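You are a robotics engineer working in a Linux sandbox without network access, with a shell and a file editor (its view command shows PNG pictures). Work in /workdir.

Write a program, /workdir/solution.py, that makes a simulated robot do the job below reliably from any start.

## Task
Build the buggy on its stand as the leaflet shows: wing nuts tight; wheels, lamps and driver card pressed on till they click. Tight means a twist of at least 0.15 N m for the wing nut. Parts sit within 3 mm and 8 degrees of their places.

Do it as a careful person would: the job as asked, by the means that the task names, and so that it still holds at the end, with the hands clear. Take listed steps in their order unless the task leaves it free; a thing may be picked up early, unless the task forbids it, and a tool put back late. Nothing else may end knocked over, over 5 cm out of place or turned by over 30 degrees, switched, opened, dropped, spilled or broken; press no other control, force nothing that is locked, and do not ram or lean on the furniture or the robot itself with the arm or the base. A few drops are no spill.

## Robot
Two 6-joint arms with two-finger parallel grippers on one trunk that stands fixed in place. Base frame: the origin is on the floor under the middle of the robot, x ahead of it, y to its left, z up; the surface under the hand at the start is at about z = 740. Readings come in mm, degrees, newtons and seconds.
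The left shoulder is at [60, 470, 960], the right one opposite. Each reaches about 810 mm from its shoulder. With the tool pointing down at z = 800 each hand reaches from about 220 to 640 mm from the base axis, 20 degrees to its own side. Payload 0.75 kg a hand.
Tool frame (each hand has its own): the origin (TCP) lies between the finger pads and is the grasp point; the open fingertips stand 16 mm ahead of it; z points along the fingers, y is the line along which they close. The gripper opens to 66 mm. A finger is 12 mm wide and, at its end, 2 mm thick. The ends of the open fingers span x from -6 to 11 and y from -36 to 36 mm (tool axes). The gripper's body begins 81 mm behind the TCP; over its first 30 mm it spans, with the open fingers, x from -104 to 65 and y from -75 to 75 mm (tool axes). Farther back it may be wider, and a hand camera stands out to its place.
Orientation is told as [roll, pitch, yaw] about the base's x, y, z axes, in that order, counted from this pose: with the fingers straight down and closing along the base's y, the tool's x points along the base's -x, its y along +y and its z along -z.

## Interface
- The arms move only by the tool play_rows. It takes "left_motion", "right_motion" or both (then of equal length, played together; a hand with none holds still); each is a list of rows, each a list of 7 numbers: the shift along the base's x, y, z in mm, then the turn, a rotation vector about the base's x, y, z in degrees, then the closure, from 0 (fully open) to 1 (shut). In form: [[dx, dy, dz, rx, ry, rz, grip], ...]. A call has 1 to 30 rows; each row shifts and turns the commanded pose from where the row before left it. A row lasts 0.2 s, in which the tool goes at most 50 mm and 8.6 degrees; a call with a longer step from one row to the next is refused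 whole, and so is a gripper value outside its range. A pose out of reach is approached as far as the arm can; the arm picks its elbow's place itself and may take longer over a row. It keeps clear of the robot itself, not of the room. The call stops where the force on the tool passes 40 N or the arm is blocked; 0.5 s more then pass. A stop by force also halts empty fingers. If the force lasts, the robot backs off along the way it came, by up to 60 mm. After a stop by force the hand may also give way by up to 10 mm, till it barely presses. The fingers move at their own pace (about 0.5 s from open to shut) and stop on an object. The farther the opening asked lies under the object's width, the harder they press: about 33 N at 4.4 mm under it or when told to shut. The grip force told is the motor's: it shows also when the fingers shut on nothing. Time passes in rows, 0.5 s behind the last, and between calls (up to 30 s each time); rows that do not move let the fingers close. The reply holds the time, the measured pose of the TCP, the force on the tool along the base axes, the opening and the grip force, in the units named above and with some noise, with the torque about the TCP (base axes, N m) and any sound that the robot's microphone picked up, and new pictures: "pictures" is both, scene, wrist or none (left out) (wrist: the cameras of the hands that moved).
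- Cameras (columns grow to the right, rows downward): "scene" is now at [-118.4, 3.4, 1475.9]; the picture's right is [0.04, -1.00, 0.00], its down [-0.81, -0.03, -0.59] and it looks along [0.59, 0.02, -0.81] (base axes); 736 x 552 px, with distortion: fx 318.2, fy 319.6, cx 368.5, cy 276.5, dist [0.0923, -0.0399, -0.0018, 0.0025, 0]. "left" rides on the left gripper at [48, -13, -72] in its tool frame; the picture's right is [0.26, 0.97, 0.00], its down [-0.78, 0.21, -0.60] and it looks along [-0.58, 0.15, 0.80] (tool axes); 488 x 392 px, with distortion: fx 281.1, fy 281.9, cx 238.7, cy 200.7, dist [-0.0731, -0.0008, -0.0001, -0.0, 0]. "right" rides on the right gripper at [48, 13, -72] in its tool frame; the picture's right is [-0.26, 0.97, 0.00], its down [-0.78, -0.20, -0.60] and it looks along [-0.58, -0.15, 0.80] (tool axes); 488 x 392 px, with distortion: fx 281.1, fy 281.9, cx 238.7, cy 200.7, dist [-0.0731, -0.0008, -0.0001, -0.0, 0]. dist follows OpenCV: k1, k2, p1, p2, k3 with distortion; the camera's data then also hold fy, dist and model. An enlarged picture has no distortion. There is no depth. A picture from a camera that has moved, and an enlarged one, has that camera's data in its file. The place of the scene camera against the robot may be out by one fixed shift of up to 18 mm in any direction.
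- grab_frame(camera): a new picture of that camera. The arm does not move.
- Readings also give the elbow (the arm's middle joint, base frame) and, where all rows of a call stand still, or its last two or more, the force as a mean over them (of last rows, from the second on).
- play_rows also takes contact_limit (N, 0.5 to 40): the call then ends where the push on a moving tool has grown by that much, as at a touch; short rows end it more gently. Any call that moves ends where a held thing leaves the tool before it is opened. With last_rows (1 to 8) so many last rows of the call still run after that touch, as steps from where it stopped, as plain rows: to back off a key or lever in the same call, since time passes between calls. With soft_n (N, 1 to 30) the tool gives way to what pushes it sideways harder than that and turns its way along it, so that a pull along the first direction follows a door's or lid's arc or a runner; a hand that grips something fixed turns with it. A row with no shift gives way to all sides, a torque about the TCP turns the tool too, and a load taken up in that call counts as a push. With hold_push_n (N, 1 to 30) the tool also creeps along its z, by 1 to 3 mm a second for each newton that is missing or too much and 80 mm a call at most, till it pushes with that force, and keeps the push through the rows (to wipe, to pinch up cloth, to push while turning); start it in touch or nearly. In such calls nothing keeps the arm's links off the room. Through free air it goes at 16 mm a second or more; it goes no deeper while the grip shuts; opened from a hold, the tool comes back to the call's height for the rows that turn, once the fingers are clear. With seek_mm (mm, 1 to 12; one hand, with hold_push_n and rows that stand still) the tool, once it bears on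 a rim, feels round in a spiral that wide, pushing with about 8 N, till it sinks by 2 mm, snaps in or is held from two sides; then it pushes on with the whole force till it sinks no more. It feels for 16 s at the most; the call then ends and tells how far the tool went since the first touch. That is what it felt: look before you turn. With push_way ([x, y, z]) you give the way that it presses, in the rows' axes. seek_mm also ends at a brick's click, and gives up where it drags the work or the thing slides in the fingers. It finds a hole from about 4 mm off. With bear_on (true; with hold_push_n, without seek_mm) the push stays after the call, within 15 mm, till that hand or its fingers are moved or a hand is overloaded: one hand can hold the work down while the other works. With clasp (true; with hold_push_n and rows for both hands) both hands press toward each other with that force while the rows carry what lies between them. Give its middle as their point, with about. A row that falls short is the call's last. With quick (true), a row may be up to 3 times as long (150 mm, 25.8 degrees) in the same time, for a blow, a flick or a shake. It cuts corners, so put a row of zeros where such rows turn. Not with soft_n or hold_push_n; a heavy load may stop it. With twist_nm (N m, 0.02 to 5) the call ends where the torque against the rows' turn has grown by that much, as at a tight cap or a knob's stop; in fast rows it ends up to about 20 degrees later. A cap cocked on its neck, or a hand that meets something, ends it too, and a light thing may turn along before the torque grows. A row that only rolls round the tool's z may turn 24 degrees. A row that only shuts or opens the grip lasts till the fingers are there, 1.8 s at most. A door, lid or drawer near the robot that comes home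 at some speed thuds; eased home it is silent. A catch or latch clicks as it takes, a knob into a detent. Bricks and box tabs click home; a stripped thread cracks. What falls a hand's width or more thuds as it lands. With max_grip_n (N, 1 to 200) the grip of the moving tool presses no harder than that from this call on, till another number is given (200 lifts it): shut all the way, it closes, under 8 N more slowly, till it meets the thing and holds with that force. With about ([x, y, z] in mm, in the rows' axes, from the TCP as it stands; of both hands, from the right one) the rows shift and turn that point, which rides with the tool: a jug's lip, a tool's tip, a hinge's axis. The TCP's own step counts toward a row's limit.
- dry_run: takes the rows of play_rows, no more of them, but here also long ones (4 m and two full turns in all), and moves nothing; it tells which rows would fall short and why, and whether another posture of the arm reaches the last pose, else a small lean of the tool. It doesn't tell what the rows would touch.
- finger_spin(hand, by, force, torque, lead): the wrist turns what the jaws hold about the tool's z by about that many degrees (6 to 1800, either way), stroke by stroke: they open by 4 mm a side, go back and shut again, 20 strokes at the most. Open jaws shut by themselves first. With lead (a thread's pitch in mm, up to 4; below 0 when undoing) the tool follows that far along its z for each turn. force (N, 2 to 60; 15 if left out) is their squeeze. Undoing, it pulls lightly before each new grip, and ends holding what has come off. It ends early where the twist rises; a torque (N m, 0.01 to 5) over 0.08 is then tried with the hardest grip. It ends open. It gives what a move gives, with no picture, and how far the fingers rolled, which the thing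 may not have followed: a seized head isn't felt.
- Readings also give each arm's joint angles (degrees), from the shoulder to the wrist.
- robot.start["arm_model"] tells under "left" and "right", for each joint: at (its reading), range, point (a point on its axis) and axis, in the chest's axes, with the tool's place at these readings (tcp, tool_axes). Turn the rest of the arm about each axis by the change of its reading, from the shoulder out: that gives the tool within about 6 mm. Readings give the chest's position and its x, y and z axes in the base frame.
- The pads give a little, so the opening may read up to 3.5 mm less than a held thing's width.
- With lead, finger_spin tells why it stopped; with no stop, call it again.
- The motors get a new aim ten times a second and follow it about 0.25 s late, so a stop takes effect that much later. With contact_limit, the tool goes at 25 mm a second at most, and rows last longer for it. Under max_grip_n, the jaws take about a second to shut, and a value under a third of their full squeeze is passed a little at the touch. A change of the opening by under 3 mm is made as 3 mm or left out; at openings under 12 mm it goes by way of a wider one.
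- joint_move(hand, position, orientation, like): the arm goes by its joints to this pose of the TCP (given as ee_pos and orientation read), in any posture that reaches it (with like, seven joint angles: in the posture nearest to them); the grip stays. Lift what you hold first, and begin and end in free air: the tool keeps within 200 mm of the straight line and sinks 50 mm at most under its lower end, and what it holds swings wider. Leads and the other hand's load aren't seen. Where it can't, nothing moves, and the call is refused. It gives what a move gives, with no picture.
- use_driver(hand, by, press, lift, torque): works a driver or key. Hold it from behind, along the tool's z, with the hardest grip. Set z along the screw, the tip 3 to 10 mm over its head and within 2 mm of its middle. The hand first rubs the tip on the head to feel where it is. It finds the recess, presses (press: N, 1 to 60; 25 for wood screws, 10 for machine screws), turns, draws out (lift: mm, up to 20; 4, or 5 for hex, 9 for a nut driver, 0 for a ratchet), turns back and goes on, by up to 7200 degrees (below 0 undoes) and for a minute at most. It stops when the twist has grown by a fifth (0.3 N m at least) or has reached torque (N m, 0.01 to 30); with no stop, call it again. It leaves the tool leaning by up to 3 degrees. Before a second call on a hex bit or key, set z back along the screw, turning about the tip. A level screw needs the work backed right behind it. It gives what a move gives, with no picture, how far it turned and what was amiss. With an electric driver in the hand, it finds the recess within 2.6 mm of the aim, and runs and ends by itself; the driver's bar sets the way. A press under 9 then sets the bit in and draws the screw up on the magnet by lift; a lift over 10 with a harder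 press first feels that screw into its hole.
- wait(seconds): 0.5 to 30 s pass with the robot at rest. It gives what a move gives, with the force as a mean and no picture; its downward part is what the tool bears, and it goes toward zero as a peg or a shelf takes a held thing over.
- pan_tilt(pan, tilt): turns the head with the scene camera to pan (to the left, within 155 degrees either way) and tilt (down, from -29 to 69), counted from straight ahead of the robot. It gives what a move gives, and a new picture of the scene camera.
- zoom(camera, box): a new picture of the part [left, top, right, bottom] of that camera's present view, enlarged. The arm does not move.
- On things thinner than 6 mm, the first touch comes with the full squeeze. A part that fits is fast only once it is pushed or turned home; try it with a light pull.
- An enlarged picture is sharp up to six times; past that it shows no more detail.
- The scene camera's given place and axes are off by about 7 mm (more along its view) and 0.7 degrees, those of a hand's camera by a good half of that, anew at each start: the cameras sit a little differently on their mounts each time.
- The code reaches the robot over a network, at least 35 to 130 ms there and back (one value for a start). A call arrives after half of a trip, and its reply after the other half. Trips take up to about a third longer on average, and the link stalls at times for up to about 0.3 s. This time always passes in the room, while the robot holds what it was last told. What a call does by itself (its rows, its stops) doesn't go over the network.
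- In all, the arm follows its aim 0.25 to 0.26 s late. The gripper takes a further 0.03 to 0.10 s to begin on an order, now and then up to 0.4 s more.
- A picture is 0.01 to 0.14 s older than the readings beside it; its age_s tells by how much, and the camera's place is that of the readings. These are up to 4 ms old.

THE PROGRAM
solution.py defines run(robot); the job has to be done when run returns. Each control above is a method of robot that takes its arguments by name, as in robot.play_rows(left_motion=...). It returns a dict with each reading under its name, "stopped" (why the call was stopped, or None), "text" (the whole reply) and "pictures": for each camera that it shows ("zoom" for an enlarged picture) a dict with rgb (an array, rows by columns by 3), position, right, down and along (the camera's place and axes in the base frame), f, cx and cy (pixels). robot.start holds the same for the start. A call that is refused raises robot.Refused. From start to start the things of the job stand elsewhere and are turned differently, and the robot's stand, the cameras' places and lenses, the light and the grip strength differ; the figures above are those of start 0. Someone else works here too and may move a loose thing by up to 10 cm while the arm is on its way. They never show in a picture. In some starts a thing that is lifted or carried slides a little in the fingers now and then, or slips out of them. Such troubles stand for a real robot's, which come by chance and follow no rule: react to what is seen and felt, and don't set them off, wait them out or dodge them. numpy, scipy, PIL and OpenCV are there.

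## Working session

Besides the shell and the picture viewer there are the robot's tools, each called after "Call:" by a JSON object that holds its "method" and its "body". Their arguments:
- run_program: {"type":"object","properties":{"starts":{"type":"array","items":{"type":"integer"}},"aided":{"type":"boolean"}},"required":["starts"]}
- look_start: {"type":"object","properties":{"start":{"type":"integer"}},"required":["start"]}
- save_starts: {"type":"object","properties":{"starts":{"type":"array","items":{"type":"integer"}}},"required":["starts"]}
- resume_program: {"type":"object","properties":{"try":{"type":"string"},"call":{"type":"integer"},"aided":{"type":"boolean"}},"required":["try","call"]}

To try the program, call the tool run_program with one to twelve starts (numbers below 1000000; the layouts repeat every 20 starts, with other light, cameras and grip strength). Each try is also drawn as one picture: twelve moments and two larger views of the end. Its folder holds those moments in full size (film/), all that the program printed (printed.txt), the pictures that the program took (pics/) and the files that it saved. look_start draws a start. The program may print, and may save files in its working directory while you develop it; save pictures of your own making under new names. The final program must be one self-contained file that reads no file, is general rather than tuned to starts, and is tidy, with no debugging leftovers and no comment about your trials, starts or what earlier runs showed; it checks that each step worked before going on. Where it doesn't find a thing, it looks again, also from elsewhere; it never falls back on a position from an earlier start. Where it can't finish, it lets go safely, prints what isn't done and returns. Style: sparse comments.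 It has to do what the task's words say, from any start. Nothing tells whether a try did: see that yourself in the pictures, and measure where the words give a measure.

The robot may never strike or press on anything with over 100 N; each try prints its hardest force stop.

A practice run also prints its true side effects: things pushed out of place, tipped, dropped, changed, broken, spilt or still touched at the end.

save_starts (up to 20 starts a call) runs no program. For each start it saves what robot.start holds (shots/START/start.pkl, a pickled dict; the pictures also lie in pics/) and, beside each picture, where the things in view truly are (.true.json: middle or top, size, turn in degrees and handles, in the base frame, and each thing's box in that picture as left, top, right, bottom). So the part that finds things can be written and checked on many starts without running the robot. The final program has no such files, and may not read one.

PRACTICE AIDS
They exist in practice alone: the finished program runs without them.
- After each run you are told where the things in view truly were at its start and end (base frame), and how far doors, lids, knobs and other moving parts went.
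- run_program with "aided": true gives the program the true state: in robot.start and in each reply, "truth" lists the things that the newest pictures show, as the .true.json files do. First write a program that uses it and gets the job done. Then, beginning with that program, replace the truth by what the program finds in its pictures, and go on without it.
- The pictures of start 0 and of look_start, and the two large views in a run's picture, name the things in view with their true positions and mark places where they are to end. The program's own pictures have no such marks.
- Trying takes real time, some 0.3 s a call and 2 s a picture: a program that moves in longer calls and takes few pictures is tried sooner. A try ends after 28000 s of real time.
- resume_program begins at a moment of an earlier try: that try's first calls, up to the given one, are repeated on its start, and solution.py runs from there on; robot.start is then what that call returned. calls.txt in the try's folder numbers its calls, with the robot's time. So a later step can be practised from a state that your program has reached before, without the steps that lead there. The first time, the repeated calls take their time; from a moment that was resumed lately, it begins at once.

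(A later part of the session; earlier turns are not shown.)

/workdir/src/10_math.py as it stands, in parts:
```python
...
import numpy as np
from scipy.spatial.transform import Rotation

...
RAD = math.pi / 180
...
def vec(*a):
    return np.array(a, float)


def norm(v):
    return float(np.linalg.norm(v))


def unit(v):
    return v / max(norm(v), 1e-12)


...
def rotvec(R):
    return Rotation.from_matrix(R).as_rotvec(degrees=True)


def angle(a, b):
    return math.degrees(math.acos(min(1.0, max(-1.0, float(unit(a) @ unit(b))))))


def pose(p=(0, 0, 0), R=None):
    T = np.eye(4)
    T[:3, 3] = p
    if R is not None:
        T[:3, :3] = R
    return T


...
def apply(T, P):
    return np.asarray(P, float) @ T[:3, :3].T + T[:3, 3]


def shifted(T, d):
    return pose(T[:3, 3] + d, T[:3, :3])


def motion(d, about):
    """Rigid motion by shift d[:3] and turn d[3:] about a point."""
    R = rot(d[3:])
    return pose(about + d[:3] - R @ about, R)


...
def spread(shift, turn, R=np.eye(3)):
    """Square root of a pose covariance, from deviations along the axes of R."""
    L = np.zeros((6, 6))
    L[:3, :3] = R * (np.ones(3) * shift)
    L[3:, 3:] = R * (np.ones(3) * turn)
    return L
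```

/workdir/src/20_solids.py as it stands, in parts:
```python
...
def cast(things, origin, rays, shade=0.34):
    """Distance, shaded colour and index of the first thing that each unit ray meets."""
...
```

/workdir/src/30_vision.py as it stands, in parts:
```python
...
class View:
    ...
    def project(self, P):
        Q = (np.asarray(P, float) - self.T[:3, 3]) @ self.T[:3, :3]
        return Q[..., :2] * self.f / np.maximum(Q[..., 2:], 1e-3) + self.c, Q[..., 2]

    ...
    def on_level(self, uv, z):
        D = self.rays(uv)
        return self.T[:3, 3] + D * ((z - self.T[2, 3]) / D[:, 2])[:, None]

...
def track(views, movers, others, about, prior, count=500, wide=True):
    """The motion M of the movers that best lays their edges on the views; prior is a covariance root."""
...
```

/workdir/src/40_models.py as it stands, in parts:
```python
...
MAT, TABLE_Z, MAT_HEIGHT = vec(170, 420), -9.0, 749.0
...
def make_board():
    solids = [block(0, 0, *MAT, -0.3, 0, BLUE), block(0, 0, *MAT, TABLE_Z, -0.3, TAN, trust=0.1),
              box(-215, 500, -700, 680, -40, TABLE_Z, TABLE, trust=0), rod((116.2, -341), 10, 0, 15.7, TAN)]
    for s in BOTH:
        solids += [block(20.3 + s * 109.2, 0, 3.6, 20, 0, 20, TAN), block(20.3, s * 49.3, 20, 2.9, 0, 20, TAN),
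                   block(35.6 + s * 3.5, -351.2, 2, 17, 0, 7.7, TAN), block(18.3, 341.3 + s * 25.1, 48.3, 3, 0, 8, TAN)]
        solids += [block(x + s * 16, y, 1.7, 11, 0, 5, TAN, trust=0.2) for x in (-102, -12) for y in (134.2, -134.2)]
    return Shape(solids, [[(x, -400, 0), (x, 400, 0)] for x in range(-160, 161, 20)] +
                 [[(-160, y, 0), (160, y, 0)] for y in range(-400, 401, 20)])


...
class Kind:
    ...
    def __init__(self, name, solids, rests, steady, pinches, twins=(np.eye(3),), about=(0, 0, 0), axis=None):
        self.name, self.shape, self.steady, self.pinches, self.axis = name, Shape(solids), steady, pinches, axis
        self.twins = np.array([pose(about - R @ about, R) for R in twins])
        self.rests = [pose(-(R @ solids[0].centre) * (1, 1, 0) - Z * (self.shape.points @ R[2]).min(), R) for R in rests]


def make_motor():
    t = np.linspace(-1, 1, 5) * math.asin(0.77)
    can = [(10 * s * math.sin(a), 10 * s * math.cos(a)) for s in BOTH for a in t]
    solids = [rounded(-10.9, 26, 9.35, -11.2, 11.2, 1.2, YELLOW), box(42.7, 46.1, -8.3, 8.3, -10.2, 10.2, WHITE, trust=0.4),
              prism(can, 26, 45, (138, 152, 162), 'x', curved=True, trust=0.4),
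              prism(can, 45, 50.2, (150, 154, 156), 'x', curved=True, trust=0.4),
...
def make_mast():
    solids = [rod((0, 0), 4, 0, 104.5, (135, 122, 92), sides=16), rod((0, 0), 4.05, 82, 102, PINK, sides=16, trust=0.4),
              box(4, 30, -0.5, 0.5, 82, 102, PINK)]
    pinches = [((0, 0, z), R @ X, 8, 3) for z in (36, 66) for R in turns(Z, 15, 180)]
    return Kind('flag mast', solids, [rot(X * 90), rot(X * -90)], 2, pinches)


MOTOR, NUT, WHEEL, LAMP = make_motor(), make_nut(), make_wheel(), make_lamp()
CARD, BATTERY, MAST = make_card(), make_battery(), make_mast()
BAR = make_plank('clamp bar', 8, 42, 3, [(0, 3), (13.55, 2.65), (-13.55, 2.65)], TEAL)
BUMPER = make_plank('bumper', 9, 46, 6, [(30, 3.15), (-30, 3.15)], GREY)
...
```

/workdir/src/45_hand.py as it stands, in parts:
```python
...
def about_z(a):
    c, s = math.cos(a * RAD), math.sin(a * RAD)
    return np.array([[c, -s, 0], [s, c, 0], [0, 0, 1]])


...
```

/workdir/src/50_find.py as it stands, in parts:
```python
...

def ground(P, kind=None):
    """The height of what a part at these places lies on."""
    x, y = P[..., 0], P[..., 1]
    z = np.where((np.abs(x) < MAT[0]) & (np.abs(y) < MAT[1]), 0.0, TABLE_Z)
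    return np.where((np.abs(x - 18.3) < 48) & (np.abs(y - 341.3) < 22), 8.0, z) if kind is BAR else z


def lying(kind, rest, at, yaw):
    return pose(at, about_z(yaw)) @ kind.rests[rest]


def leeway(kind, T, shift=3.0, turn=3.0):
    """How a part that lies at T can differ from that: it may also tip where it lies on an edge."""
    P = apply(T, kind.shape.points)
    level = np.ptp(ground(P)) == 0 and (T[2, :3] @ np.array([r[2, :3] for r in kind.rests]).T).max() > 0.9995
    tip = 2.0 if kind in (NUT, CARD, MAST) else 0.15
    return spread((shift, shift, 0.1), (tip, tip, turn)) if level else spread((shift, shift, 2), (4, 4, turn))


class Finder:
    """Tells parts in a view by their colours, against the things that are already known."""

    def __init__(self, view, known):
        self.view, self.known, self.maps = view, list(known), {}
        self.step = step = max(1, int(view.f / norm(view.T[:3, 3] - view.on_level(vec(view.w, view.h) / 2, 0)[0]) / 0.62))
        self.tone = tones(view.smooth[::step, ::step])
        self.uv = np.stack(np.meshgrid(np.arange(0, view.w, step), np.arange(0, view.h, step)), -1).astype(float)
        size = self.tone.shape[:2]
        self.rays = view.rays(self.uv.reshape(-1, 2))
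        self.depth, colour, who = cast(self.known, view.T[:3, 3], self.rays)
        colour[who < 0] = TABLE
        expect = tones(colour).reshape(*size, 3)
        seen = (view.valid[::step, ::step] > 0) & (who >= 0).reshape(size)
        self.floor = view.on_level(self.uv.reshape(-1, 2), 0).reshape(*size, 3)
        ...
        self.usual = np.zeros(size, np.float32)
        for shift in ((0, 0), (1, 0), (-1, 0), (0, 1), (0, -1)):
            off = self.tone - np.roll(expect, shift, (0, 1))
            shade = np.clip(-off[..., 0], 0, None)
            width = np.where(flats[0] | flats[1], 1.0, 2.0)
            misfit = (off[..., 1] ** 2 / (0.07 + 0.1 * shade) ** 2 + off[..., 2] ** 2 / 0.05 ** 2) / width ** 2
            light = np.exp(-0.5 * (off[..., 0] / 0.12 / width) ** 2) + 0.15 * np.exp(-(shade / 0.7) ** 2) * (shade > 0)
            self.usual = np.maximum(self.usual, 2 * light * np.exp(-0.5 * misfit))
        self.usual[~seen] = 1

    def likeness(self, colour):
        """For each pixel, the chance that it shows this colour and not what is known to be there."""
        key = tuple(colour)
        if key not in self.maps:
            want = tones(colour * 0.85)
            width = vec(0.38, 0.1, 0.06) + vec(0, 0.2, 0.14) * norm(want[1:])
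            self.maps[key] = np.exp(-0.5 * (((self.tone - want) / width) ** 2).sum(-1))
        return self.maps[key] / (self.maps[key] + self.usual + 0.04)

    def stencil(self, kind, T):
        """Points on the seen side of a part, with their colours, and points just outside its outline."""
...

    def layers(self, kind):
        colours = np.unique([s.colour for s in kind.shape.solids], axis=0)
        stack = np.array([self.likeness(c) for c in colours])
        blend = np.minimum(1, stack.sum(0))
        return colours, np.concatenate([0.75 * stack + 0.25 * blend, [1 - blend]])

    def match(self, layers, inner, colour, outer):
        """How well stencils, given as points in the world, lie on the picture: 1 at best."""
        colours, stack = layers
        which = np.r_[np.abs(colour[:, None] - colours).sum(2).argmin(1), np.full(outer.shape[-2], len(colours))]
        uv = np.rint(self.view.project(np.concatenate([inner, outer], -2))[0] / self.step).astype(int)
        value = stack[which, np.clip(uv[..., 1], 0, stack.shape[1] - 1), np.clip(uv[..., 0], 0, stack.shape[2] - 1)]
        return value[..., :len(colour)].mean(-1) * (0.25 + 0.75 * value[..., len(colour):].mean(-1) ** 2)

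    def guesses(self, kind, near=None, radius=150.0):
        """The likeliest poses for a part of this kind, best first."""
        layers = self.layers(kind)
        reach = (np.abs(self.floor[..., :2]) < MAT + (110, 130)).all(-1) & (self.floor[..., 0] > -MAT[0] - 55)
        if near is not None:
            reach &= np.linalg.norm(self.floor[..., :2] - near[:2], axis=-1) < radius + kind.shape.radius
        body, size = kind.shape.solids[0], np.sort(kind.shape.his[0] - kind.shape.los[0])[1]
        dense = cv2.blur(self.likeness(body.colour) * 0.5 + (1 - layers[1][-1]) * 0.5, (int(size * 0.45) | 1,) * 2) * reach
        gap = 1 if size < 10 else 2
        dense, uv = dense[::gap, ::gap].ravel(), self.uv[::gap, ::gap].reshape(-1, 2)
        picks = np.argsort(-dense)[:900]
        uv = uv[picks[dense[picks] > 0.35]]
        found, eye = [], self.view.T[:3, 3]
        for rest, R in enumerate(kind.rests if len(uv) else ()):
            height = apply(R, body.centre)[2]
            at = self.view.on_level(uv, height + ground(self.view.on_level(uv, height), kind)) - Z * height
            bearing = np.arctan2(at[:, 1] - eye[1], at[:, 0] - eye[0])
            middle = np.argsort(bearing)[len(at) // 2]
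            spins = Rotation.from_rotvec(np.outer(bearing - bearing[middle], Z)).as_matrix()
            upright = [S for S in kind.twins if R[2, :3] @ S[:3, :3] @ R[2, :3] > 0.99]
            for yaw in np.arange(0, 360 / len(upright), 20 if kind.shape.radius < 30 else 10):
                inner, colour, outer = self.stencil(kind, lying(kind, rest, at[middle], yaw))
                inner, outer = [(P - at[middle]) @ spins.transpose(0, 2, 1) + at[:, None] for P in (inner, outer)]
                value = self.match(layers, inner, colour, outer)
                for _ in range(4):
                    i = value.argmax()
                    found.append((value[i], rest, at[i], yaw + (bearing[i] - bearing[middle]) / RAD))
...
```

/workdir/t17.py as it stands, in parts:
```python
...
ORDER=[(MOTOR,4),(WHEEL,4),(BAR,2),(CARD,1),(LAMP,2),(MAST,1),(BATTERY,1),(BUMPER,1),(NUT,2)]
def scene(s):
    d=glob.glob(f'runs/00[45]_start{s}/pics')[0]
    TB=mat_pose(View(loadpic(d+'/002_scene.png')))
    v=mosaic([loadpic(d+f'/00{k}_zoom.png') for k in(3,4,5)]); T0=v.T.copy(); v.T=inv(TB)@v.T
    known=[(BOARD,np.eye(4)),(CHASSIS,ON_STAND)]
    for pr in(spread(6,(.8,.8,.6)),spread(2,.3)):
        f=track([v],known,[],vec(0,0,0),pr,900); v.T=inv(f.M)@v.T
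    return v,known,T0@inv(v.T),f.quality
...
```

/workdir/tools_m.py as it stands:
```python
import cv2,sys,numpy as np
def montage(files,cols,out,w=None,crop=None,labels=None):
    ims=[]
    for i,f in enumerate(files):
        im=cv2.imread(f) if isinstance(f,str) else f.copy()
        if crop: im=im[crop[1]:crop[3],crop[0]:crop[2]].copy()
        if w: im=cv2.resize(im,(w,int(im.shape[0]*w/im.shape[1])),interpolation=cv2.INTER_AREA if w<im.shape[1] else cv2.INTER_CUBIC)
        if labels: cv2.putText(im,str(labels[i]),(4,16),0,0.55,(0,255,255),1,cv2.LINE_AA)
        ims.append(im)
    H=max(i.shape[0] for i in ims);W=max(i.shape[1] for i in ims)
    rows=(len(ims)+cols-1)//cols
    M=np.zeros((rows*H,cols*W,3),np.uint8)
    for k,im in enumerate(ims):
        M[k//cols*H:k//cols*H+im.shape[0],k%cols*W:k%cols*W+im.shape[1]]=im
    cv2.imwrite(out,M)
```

View /workdir/tmp/a.png

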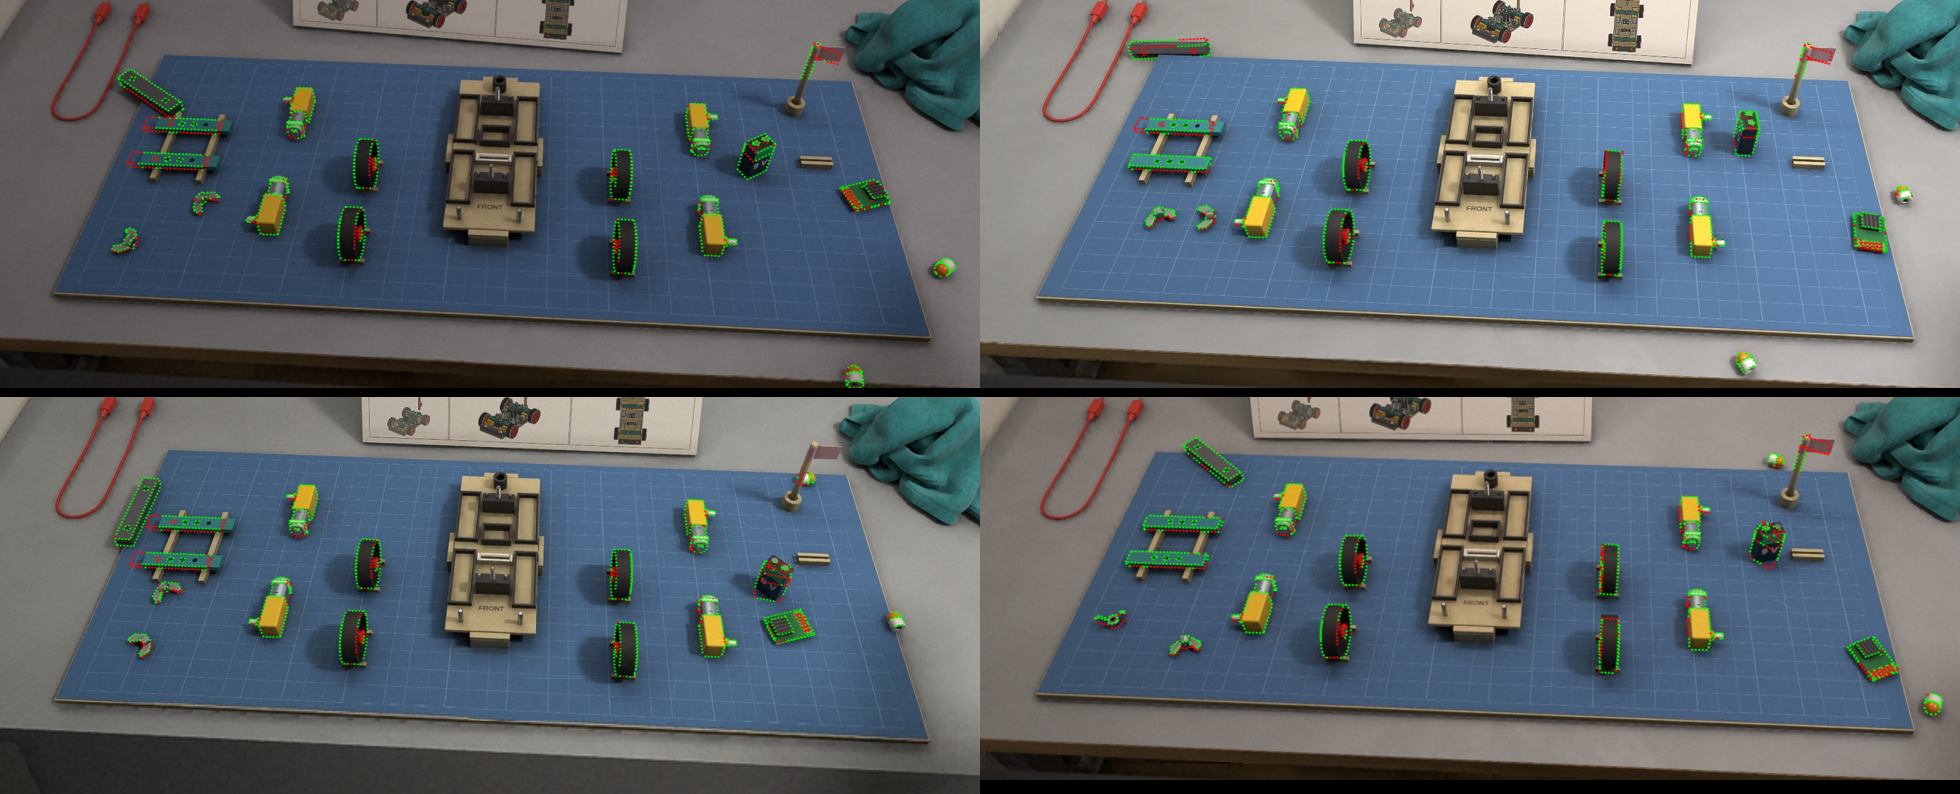

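```bash
cd /workdir; python - <<'E'
p='/workdir/src/50_find.py'
s=open(p).read()
a=s.index("    def layers(self, kind):")
s=s[:a]+'''    def layers(self, kind):
        colours = np.unique([s.colour for s in kind.shape.solids], axis=0)
        stack = np.array([self.likeness(c) for c in colours])
        blend = np.minimum(1, stack.sum(0))
        return colours, np.concatenate([0.75 * stack + 0.25 * blend, [1 - blend]])

    def match(self, layers, inner, colour, outer):
        """How well stencils, given as points in the world, lie on the picture: 1 at best."""
        colours, stack = layers
        which = np.r_[np.abs(colour[:, None] - colours).sum(2).argmin(1), np.full(outer.shape[-2], len(colours))]
        uv = np.rint(self.view.project(np.concatenate([inner, outer], -2))[0] / self.step).astype(int)
        value = stack[which, np.clip(uv[..., 1], 0, stack.shape[1] - 1), np.clip(uv[..., 0], 0, stack.shape[2] - 1)]
        members = which[:, None] == np.arange(len(stack))
        counts = members.sum(0)
        means = value @ members / np.maximum(counts, 1)
        return np.exp(np.log(0.05 + means[..., :-1]) @ counts[:-1] / len(colour)) * (0.25 + 0.75 * means[..., -1] ** 2)

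    def spots(self, kind, layers, near, radius):
        """Pixels where the body of such a part may be."""
        reach = (np.abs(self.floor[..., :2]) < MAT + (130, 150)).all(-1) & (self.floor[..., 0] > -MAT[0] - 55)
        if near is not None:
            reach &= np.linalg.norm(self.floor[..., :2] - near[:2], axis=-1) < radius + kind.shape.radius
        size = np.sort(kind.shape.his[0] - kind.shape.los[0])[1]
        dense = cv2.blur(1 - layers[1][-1], (int(size * 0.45) | 1,) * 2) * reach
        _, labels, stats, _ = cv2.connectedComponentsWithStats((dense > 0.5).astype(np.uint8), connectivity=4)
        gap = 1 if size < 15 else 2
        tint = sum(np.bincount(labels.ravel(), layer.ravel()) ** 0.25 for layer in layers[1][:-1])
        tint[(stats[:, 4] > 7 * (kind.shape.radius * self.scale) ** 2) | (np.arange(len(tint)) == 0)] = 0
        labels, uv = labels[::gap, ::gap], self.uv[::gap, ::gap]
        blobs = [uv[labels == i] for i in np.argsort(-tint)[:12] if tint[i] > 0]
        return np.concatenate([b[::len(b) // 130 + 1] for b in blobs] + [np.zeros((0, 2))])

    def guesses(self, kind, layers, uv):
        """The likeliest poses for a part of this kind, best first."""
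        found, eye = [], self.view.T[:3, 3]
        for rest, R in enumerate(kind.rests):
            height = apply(R, kind.shape.solids[0].centre)[2]
            at = self.view.on_level(uv, height + ground(self.view.on_level(uv, height), kind)) - Z * height
            bearing = np.arctan2(at[:, 1] - eye[1], at[:, 0] - eye[0])
            middle = np.argsort(bearing)[len(at) // 2]
            spins = Rotation.from_rotvec(np.outer(bearing[middle] - bearing, Z)).as_matrix()
            upright = [S for S in kind.twins if R[2, :3] @ S[:3, :3] @ R[2, :3] > 0.99]
            for yaw in np.arange(0, 360 / len(upright), 15 if kind.shape.radius < 40 else 7.5):
                inner, colour, outer = self.stencil(kind, lying(kind, rest, at[middle], yaw))
                value = self.match(layers, (inner - at[middle]) @ spins + at[:, None], colour,
                                   (outer - at[middle]) @ spins + at[:, None])
                for _ in range(5):
                    i = value.argmax()
                    found.append((value[i], rest, at[i], yaw + (bearing[i] - bearing[middle]) / RAD))
                    value[np.linalg.norm(at - at[i], axis=1) < 14] = 0
        found.sort(key=lambda g: -g[0])
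        return [(v, lying(kind, rest, at, yaw)) for v, rest, at, yaw in found if v > max(0.15, 0.4 * found[0][0])]

    def judge(self, kind, layers, T):
        """How sure it is that a part lies near T, and the pose that fits best."""
        fit = track([self.view], [(kind.shape, T)], self.known, apply(T, kind.shape.centre), leeway(kind, T, 2, 6), 120)
        T = fit.M @ T
        return math.sqrt(self.match(layers, *self.stencil(kind, T)) * (0.2 + 0.8 * fit.quality)), T

    def take(self, kind, T):
        """Counts a found part among the known things."""
        self.known.append((kind.shape, T))
        covered = cast([(kind.shape, T)], self.view.T[:3, 3], self.rays)[2].reshape(self.usual.shape) == 0
        self.usual[cv2.dilate(covered.astype(np.uint8), np.ones((3, 3), np.uint8)) > 0] = 8

    def find(self, kind, count, near=None, radius=150.0):
        """The poses of up to `count` parts of this kind, the surest first."""
        layers = self.layers(kind)
        uv = self.spots(kind, layers, near, radius)
        guesses = self.guesses(kind, layers, uv) if len(uv) else []
        judged, apart = [], max(14.0, 0.5 * kind.shape.radius)
        while guesses and len(judged) < count + 3:
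            spot = apply(guesses[0][1], kind.shape.centre)
            here = [norm(apply(T, kind.shape.centre) - spot) < apart for _, T in guesses]
            rivals = []
            for (value, T), same in zip(guesses, here):
                if same and value > 0.65 * guesses[0][0] and len(rivals) < 6 and all(kind.turn(T, U) > 20 for U in rivals):
                    rivals.append(T)
            judged.append(max((self.judge(kind, layers, T) for T in rivals), key=lambda j: j[0]))
            guesses = [g for g, same in zip(guesses, here) if not same]
        found = []
        self.last = getattr(self, 'last', [])
        for sure, T in sorted(judged, key=lambda j: -j[0]):
            if len(found) < count and sure > 0.45 and all(norm(apply(T, kind.shape.centre) - apply(U, kind.shape.centre)) > apart for U in found):
                self.take(kind, T)
                found.append(T)
                self.last.append((kind.name, sure))
            elif sure > 0.42: self.last.append(('_', sure))
        return found
'''
s=s.replace("""        self.step = step = max(1, int(view.f / norm(view.T[:3, 3] - view.on_level(vec(view.w, view.h) / 2, 0)[0]) / 0.62))
""","""        scale = view.f / norm(view.T[:3, 3] - view.on_level(vec(view.w, view.h) / 2, 0)[0])
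        self.step = step = max(1, int(scale / 0.62))
        self.scale = scale / step
""")
s=s.replace("""            self.maps[key] = np.exp(-0.5 * (((self.tone - want) / width) ** 2).sum(-1))""","""            self.maps[key] = np.exp((self.tone - want) ** 2 @ (-0.5 / width ** 2).astype(np.float32))""")
open(p,'w').write(s)
p='/workdir/src/40_models.py'
s=open(p).read()
s=s.replace("[rot(X * 90), rot(X * -90)], 2, pinches","[rot(X * 90), rot(X * -90), np.eye(3)], 2, pinches")
s=s.replace("""R) for R in rests]

""","""R) for R in rests]

    def turn(self, A, B):
        \"\"\"The least angle between two poses of such a part.\"\"\"
        trace = np.einsum('ij,nji->n', A[:3, :3].T @ B[:3, :3], self.twins[:, :3, :3]).max()
        return math.degrees(math.acos(min(1.0, (trace - 1) / 2)))

""",1).replace("math.acos(min(1.0, (trace - 1) / 2))","math.acos(np.clip((trace - 1) / 2, -1, 1))")
open(p,'w').write(s)
E
export OMP_NUM_THREADS=1; python t17.py 0 7 12 16 2>&1 | cut -c1-220
```

```text
0 [473.  38. 757.] [-0.1  0.3 -0.4] 0.66 17 t 0.5 1.8 8.6 mo81 mo81 mo80 mo79 wh77 wh75 wh74 _74 _73 wh72 cl66 cl53 _51 _44 dr69 la69 _43 _42 fl70 _51 _49 _48 ba68 _47 _42 bu49 _46 nu73 nu72 _49 _46 _45
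7 [466. 103. 737.] [0.3 0.7 0.2] 0.69 18 t 0.4 1.8 8.2 mo83 mo82 mo77 _77 mo75 wh79 wh73 wh72 _71 wh68 _67 _64 cl63 cl56 _48 _43 dr68 la65 la59 _44 fl71 _54 _47 _46 ba65 _46 bu54 _51 _48 nu73 nu72 _49 _45 _45
12 [409.  44. 753.] [0.1 0.3 0.2] 0.62 18 t 0.4 1.9 9.0 mo81 mo80 mo80 mo78 _55 wh79 wh78 wh76 _75 wh74 _71 _71 cl67 cl65 _54 _45 dr77 la75 _73 la61 _42 fl67 _44 _43 ba66 _44 bu64 _45 nu71 nu68 _43 _42
16 [477.  98. 742.] [-0.4  0.2  0.1] 0.64 18 t 0.4 1.7 8.4 mo82 mo80 mo75 mo73 _47 _47 wh75 wh72 _71 wh71 wh70 _47 _43 cl63 cl62 _51 dr70 la67 la65 _43 fl71 _59 _52 _49 ba72 bu73 _49 nu71 _52 nu51 _47 _46
```

View /workdir/tmp/a.png

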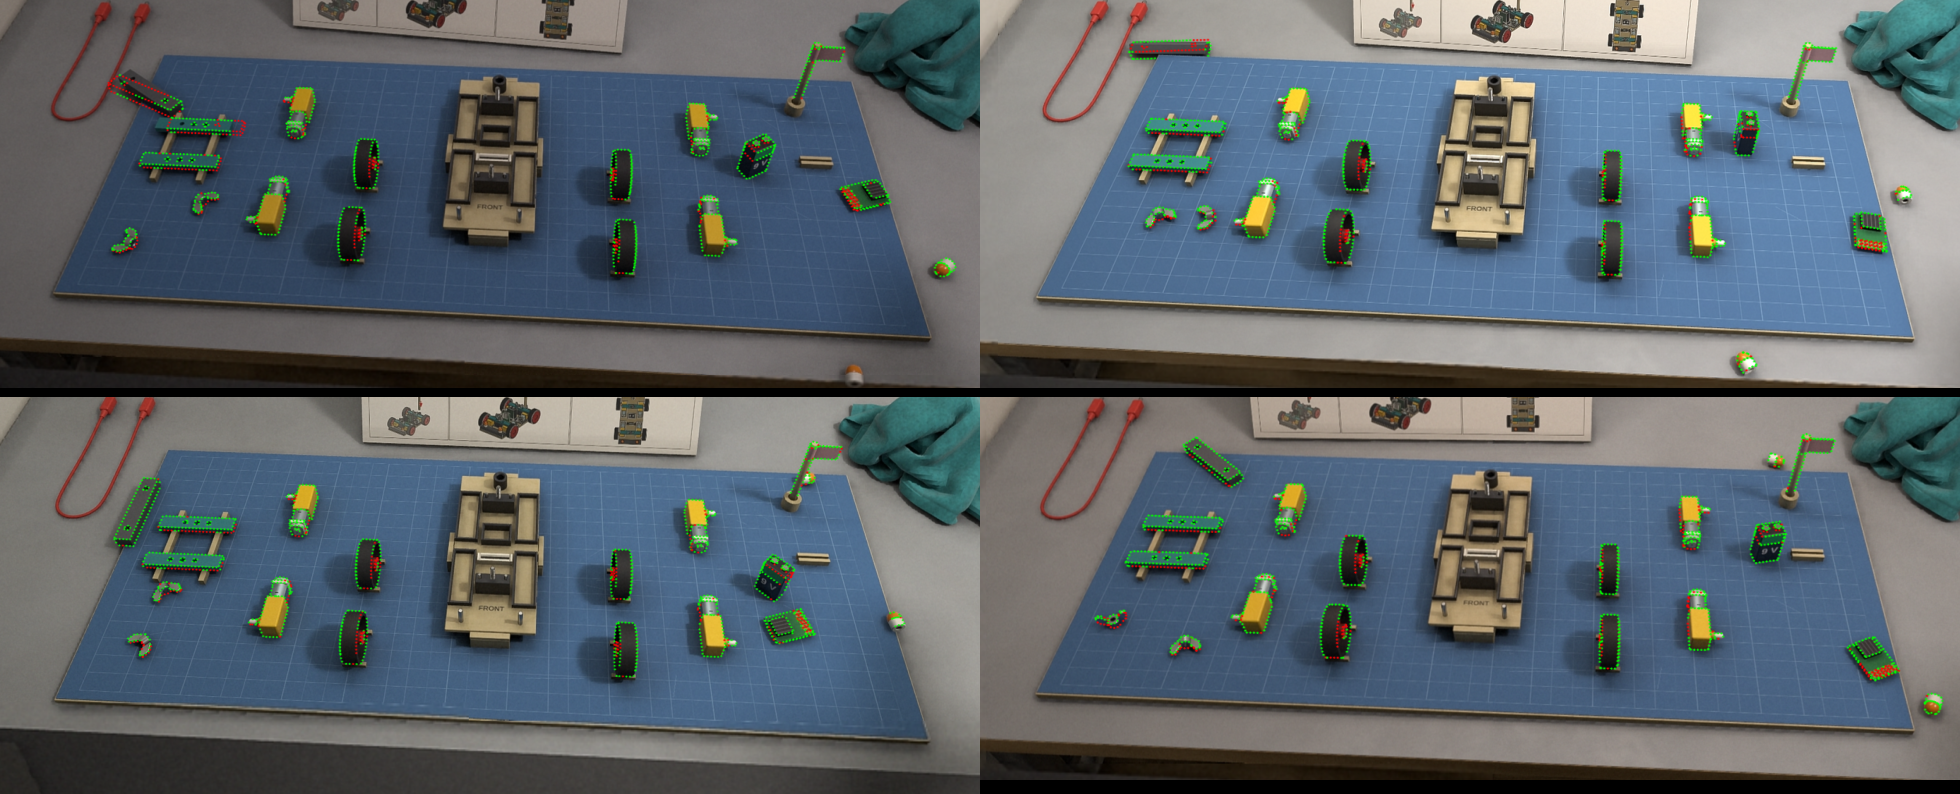

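```bash
cd /workdir; python - <<'E'
p='/workdir/src/50_find.py'
s=open(p).read()
a=s.index("def ground(P"); b=s.index("class Finder")
s=s[:a]+'''def heights(things, xy, sign=1):
    """The level of the things' top (or, with sign -1, underside) at these places."""
    eye = vec(*xy.mean(0), sign * 1e6)
    rays = np.c_[xy, np.zeros(len(xy))] - eye
    rays /= np.linalg.norm(rays, axis=1)[:, None]
    return eye[2] + rays[:, 2] * cast(things, eye, rays)[0]


def lying(kind, rest, at, yaw):
    return pose(at, about_z(yaw)) @ kind.rests[rest]


def settle(kind, T, things):
    """The pose in which a part let go near T comes to lie on the things, and whether it lies on one level."""
    centre = apply(T, kind.shape.solids[0].centre)
    rest = max(kind.rests, key=lambda R: R[2, :3] @ T[2, :3])
    up = T[:3, :3] @ rest[2, :3]
    T = motion(np.r_[0, 0, 0, unit(np.cross(up, Z)) * angle(up, Z)], centre) @ T
    T = shifted(T, -Z * apply(T, kind.shape.points)[:, 2].min())
    if kind is MAST and T[2, 2] > 0.9:
        return T, True
    t = np.arange(-kind.shape.radius, kind.shape.radius, 1.5)
    xy = np.stack(np.meshgrid(t, t), -1).reshape(-1, 2) + apply(T, kind.shape.centre)[:2]
    under = heights([(kind.shape, T)], xy, -1)
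    xy, under = xy[under < 1e3], under[under < 1e3]
    floor = np.maximum(heights(things, xy), TABLE_Z)
    rise, arms = floor - under, xy - centre[:2]
    low = floor[under < 1.5]
    if np.ptp(low) < 0.5 and rise.max() < low.max() + 0.1:
        return shifted(T, Z * low.max()), True
    best = linprog([1, 0, 0], -np.c_[np.ones(len(xy)), arms], -rise, bounds=[(None, None), (-0.3, 0.3), (-0.3, 0.3)]).x
    return motion(np.r_[0, 0, best[0], best[2] / RAD, -best[1] / RAD, 0], centre * (1, 1, 0)) @ T, False


def leeway(kind, level, shift, turn):
    """How a part at rest may differ from its pose."""
    tip = 2.0 if kind in (NUT, CARD, MAST) else 0.15
    return spread((shift, shift, 0.1), (tip, tip, turn)) if level else spread((shift, shift, 1.0), (2.5, 2.5, turn))


'''+s[b:]
a=s.index("    def spots(self"); b=s.index("    def guesses")
s=s[:a]+'''    def spots(self, kind, layers, count, near, radius):
        """Pixels where the body of such a part may be."""
        reach = (np.abs(self.floor[..., :2]) < MAT + (130, 150)).all(-1) & (self.floor[..., 0] > -MAT[0] - 55)
        if near is not None:
            reach &= np.linalg.norm(self.floor[..., :2] - near[:2], axis=-1) < radius + kind.shape.radius
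        r = int(kind.shape.radius * self.scale)
        colours, stack = layers
        share = (self.stencil(kind, kind.rests[-1])[1][:, None] == colours).all(2).mean(0)
        tint = np.exp(sum(w * np.log(cv2.blur(layer, (r | 1,) * 2) + 0.01) for w, layer in zip(share, stack)))
        tint = cv2.GaussianBlur((tint * cv2.blur(stack[-1], (4 * r | 1,) * 2) ** 3).astype(np.float32), (0, 0), r / 4) * reach
        body, found = cv2.blur(stack[-1], (3, 3)) < 0.7, []
        for _ in range(count + 7):
            away = np.linalg.norm(self.uv - self.uv.reshape(-1, 2)[tint.argmax()], axis=-1) / self.step
            uv = self.uv[(away < 0.75 * r + 2) & body & (tint > 0)]
            found.append(uv[self.dice.permutation(len(uv))[:110]])
            tint[away < 0.75 * r + 2] = 0
        return np.concatenate(found)

'''+s[b:]
s=s.replace("at = self.view.on_level(uv, height + ground(self.view.on_level(uv, height), kind)) - Z * height","""floor = np.maximum(heights(self.known[:1], self.view.on_level(uv, height)[:, :2]), TABLE_Z).clip(max=0)
            at = self.view.on_level(uv, height + floor) - Z * height""")
a=s.index("    def judge(self"); b=s.index("    def take")
s=s[:a]+'''    def judge(self, kind, layers, T):
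        """How sure it is that a part lies near T, and the pose that fits best."""
        eye = self.view.T[:3, 3]
        for size in (0.12, 0.05):
            S, level = settle(kind, T, self.known)
            old, new = apply(T, kind.shape.centre), apply(S, kind.shape.centre)
            centre = old + (old - eye) * (new[2] - old[2]) / (old[2] - eye[2])
            T = shifted(S, centre - new)
            inner, colour, outer = self.stencil(kind, T)
            moves = self.dice.normal(size=(200, 3)) * (size * (kind.shape.radius + 5), size * (kind.shape.radius + 5), size * 50)
            moves[0] = 0
            spins, at = Rotation.from_rotvec(np.outer(-moves[:, 2] * RAD, Z)).as_matrix(), centre + moves[:, None] * (1, 1, 0)
            best = moves[self.match(layers, (inner - centre) @ spins + at, colour, (outer - centre) @ spins + at).argmax()]
            T = motion(vec(*best[:2], 0, 0, 0, best[2]), centre) @ T
        T, level = settle(kind, T, self.known)
        fit = track([self.view], [(kind.shape, T)], self.known, apply(T, kind.shape.centre), leeway(kind, level, 1.5, 5), 120)
        T = fit.M @ T
        return math.sqrt(self.match(layers, *self.stencil(kind, T)) * (0.2 + 0.8 * fit.quality)), T

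'''+s[b:]
s=s.replace("self.spots(kind, layers, near, radius)","self.spots(kind, layers, count, near, radius)").replace("self.view, self.known, self.maps = view, list(known), {}","self.view, self.known, self.maps, self.dice = view, list(known), {}, np.random.default_rng(0)")
s=s.replace("self.usual[~seen] = 1","self.usual[~seen] = 0.4")
s=s.replace("max(14.0, 0.5 * kind.shape.radius)","max(14.0, 0.7 * kind.shape.radius)")
open(p,'w').write(s)
p='/workdir/src/10_math.py'
s=open(p).read()
s=s.replace("from scipy.spatial","from scipy.optimize import linprog\nfrom scipy.spatial")
s=s.replace("    return Rotation.from_matrix(R).as_rotvec(degrees=True)","""    v = vec(R[2, 1] - R[1, 2], R[0, 2] - R[2, 0], R[1, 0] - R[0, 1])
    a = math.atan2(norm(v), R[0, 0] + R[1, 1] + R[2, 2] - 1)
    return unit(v) * a / RAD if a < 3 else Rotation.from_matrix(R).as_rotvec(degrees=True)""")
open(p,'w').write(s)
p='/workdir/src/40_models.py'
s=open(p).read()
s=s.replace("box(-215, 500,","box(-208, 500,")
open(p,'w').write(s)
E
cat >> t17.py <<'E'
E
cat > t19.py <<'E'
# compare found parts with the truth
from lib import *
import json
out=pickle.load(open('tmp/found.pkl','rb')); K={k.name:k for k in(MOTOR,WHEEL,BAR,CARD,LAMP,MAST,BATTERY,BUMPER,NUT)}
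CXY=[(470,50),(470,50),(470,150),(520,50),(470,0),(470,100),(570,100),(470,100),(520,0),(470,0),(470,0),(470,50),(420,50),(520,0),(520,0),(470,0),(470,100),(420,50),(520,100),(470,50)]
if __name__=='__main__':
  for s,(TB,parts) in sorted(out.items()):
    th=json.load(open(f'shots/{s}/pics/000_scene.true.json'))['things']; o=vec(CXY[s][0]-5,CXY[s][1],749); bad=[]
    for t in th:
        c=vec(*t['centre'])-o; cand=[(norm(apply(T,K[n].shape.centre)-c),n,T) for n,T in parts if n.split()[-1] in t['name']]
        if not cand: 
            if 'chassis' not in t['name']: bad.append(t['name']+' missing')
            continue
        e,n,T=min(cand,key=lambda x:x[0])
        if e>3.5: bad.append('%s %.0f'%(n,e))
    for n,T in parts:
        if n=='wheel' and T[1,1]*np.sign(T[1,3])<.99: bad.append('wheel dir %.2f'%(T[1,1]*np.sign(T[1,3])))
        if n=='motor' and T[1,1]*np.sign(T[1,3])<.99: bad.append('motor dir')
    print(s,len(parts),bad)
E
export OMP_NUM_THREADS=1; python t17.py $(seq 0 19) 2>&1 | cut -c1-5,38-220 | sed 's/ mo[0-9]*//g; s/ wh[0-9]*//g'; python t19.py
```

```text
0 [47.66 16 t 0.5 1.9 14.1 _78 _55 cl66 _53 cl53 dr68 _43 fl70 _63 _51 ba67 _43 bu52 _52 _42 nu74 nu71 _46 _44
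1 [47.65 17 t 0.4 1.9 13.6 _75 _62 cl60 cl59 _45 _43 dr69 la82 fl68 _59 _53 ba69 bu72 _53 _48 nu75 nu74 _52 _51 _45
2 [46.7 18 t 0.4 0.4 9.3 _58 _46 _42 _64 cl61 cl60 _53 dr77 la83 la78 fl69 _56 _47 ba53 bu73 _60 _42 nu71 nu70 _44 _42
3 [51.65 18 t 0.4 1.9 13.4 _64 _72 cl60 cl60 _42 dr67 la81 la46 fl70 _55 ba66 bu72 _55 _52 nu73 nu55 _48 _45 _44
4 [47.64 18 t 0.4 1.9 13.3 _58 cl62 cl61 _45 dr61 la90 la89 _48 _43 fl66 _65 _58 ba70 _48 bu81 _61 _57 nu77 nu75 _61 _47
5 [49.68 18 t 0.4 0.4 9.0 _76 _44 _48 cl62 cl59 _52 _44 dr67 _44 la89 la85 _42 fl67 _59 _55 ba63 bu67 nu72 nu63 _49 _43
6 [55.69 18 t 0.4 0.3 9.6 _84 _77 _65 _72 _71 cl59 cl50 _50 _44 dr74 la83 la45 _42 fl45 _45 _44 _44 ba61 bu52 _44 _42 nu74 _53 nu52 _50 _42
7 [46 16 t 0.4 1.8 13.1 _51 _43 cl64 cl62 _56 _45 dr67 _44 fl71 _61 _60 ba66 _66 bu55 _49 _47 nu72 nu71 _51 _45
8 [52.68 17 t 0.4 0.4 9.1 _60 cl62 cl61 _50 _48 dr72 _44 la82 _44 fl65 _61 _52 ba65 _49 bu53 _52 _50 nu73 nu69 _54 _43 _43
9 [47.72 17 t 0.4 0.3 8.9 _78 _43 cl63 _63 cl60 _44 dr71 la72 _43 fl66 _58 _55 ba67 bu71 _54 _47 nu71 nu69 _51 _43
10 [46 18 t 0.4 2.0 13.5 _51 cl66 cl61 _44 dr67 la82 la77 _46 fl67 _59 _53 _52 ba60 _60 bu55 nu77 nu72 _56 _47 _47
11 [4 17 t 0.4 0.4 9.1 _81 _79 _75 cl64 cl59 _43 dr69 _69 la77 fl69 _58 _56 _51 ba66 bu54 _46 nu74 nu72 _46 _44
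12 [42 17 t 0.4 1.9 14.6 _64 _44 cl67 cl61 _52 _42 dr77 la72 _71 fl67 _55 _47 ba66 _44 bu67 _44 _44 nu71 nu66
13 [50.68 18 t 0.4 1.9 12.9 _82 _65 _61 _60 cl64 cl62 _51 _49 dr78 la86 la49 _44 _43 fl63 _56 _53 ba58 _58 _42 bu81 _58 _51 nu71 nu48 _46 _45
14 [50.62 15 t 0.4 1.8 13.5 _79 _74 _73 _44 cl63 cl61 _44 _44 dr70 _42 _42 _42 ba56 _53 _49 bu58 _42 nu72 nu71 _63 _50 _43
15 [40.65 17 t 0.4 1.8 13.3 _74 _44 cl62 cl60 _50 dr74 _44 la82 _44 _42 fl65 _56 _52 ba56 _56 bu62 _49 _45 nu75 _61 nu59
16 [40.64 16 t 0.4 1.8 13.3 _69 _43 cl62 cl62 _42 dr70 fl71 _62 _51 ba72 bu73 _51 _44 nu72 _52 nu51 _48 _47
17 [40.69 17 t 0.4 1.9 13.2 _73 cl62 cl51 _49 dr63 la85 _43 fl71 _66 _52 ba64 _42 bu73 _45 nu73 nu71 _64 _51 _46
18 [58 17 t 0.4 1.8 12.8 _56 _54 _75 cl67 cl61 _42 la91 la86 _46 fl70 _52 _51 _48 ba60 bu51 _44 nu74 nu71 _56 _46 _44
19 [40.7 17 t 0.4 1.8 12.8 _57 cl61 cl61 dr72 la82 _43 fl72 _61 _53 ba64 _64 bu81 _80 _49 nu72 nu71 _53 _50
0 16 ['clamp bar 11', 'amber lamp missing']
1 17 []
2 18 []
3 18 ['wing nut 60']
4 18 []
5 18 ['wheel dir -1.00']
6 18 ['clamp bar 16', 'bumper 4', 'flag mast 575', 'wing nut 70']
7 16 ['amber lamp missing']
8 17 ['bumper 25']
9 17 []
10 18 []
11 17 ['bumper 4']
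12 17 []
13 18 ['flag mast 20', 'lamp 397', 'wing nut 184']
14 15 ['flag mast missing', 'amber lamp missing']
15 17 ['flag mast 4', 'lamp 393']
16 16 ['amber lamp missing']
17 17 ['clamp bar 15', 'wheel 4']
18 17 []
19 17 ['bumper 4']
```

```bash
cd /workdir; cat > t20.py <<'E'
from t17 import *
ims=[]
for a in sys.argv[1:]:
    s,n=a.split(':'); s=int(s); kind=globals()[n]
    v,known,TB,q=scene(s); F=Finder(v,known)
    for nm,T in pickle.load(open('tmp/found.pkl','rb'))[s][1]:
        k=[k for k,_ in ORDER if k.name==nm][0]
        if [x for x,_ in ORDER].index(k)<[x for x,_ in ORDER].index(kind): F.take(k,T)
    L=F.layers(kind); cnt=dict(ORDER)[kind]; uv=F.spots(kind,L,cnt,None,0); g=F.guesses(kind,L,uv)
    im=(v.rgb[::F.step,::F.step,::-1]*.6+100*(1-L[1][-1])[...,None]*vec(0,1,1)).clip(0,255).astype(np.uint8)
    for p in uv[::3]: im[int(p[1]/F.step),int(p[0]/F.step)]=(0,0,255)
    fs=F.find(kind,cnt); print(a,F.last,[(round(x,2),T[:2,3].round()) for x,T in g[:3]])
    for T in fs: cv2.circle(im,tuple(np.int32(v.project(apply(T,kind.shape.centre))[0]/F.step)),22,(255,255,0),1)
    uv=v.project(np.array([[x,y,z] for x,z in((-240,0),(260,60)) for y in(-500,500)]))[0]/F.step; a=np.maximum(uv.min(0),0).astype(int); b=uv.max(0).astype(int)
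    ims.append(im[a[1]:b[1],a[0]:b[0]])
montage(ims,2,'tmp/a.png',w=980)
E
export OMP_NUM_THREADS=1; python t20.py 7:LAMP 14:MAST 6:NUT 6:BAR 8:BUMPER 18:CARD
```

```text
7:LAMP [('lamp', 0.45249251327557793)] [(np.float64(0.51), array([-79., 279.])), (np.float64(0.49), array([-75., 279.])), (np.float64(0.48), array([-74., 277.]))]
14:MAST [('flag mast', 0.5027348746675117), ('_', 0.4480504753677974)] [(np.float64(0.36), array([-139.,  236.])), (np.float64(0.36), array([-169.,  281.])), (np.float64(0.34), array([-218.,  178.]))]
6:NUT [('wing nut', 0.7332880531876371), ('_', 0.5749792846819074), ('wing nut', 0.4978529539967534), ('_', 0.46998225881758215), ('_', 0.4479246142543871)] [(np.float64(0.86), array([-108.,  289.])), (np.float64(0.82), array([-109.,  292.])), (np.float64(0.81), array([-110.,  290.]))]
6:BAR [('clamp bar', 0.6208796399168941), ('clamp bar', 0.5951493198477129), ('_', 0.45584030210738274), ('_', 0.4393691389491014)] [(np.float64(0.49), array([ -4., 349.])), (np.float64(0.47), array([ 47., 363.])), (np.float64(0.47), array([ 53., 355.]))]
8:BUMPER [('bumper', 0.624489248216401), ('_', 0.5222613057465461), ('_', 0.4788861005496264)] [(np.float64(0.58), array([-143.,  266.])), (np.float64(0.58), array([-141.,  263.])), (np.float64(0.55), array([-155.,  270.]))]
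18:CARD [('driver card', 0.46206296082818277)] [(np.float64(0.46), array([  83., -383.])), (np.float64(0.42), array([  79., -379.])), (np.float64(0.42), array([  89., -341.]))]
```

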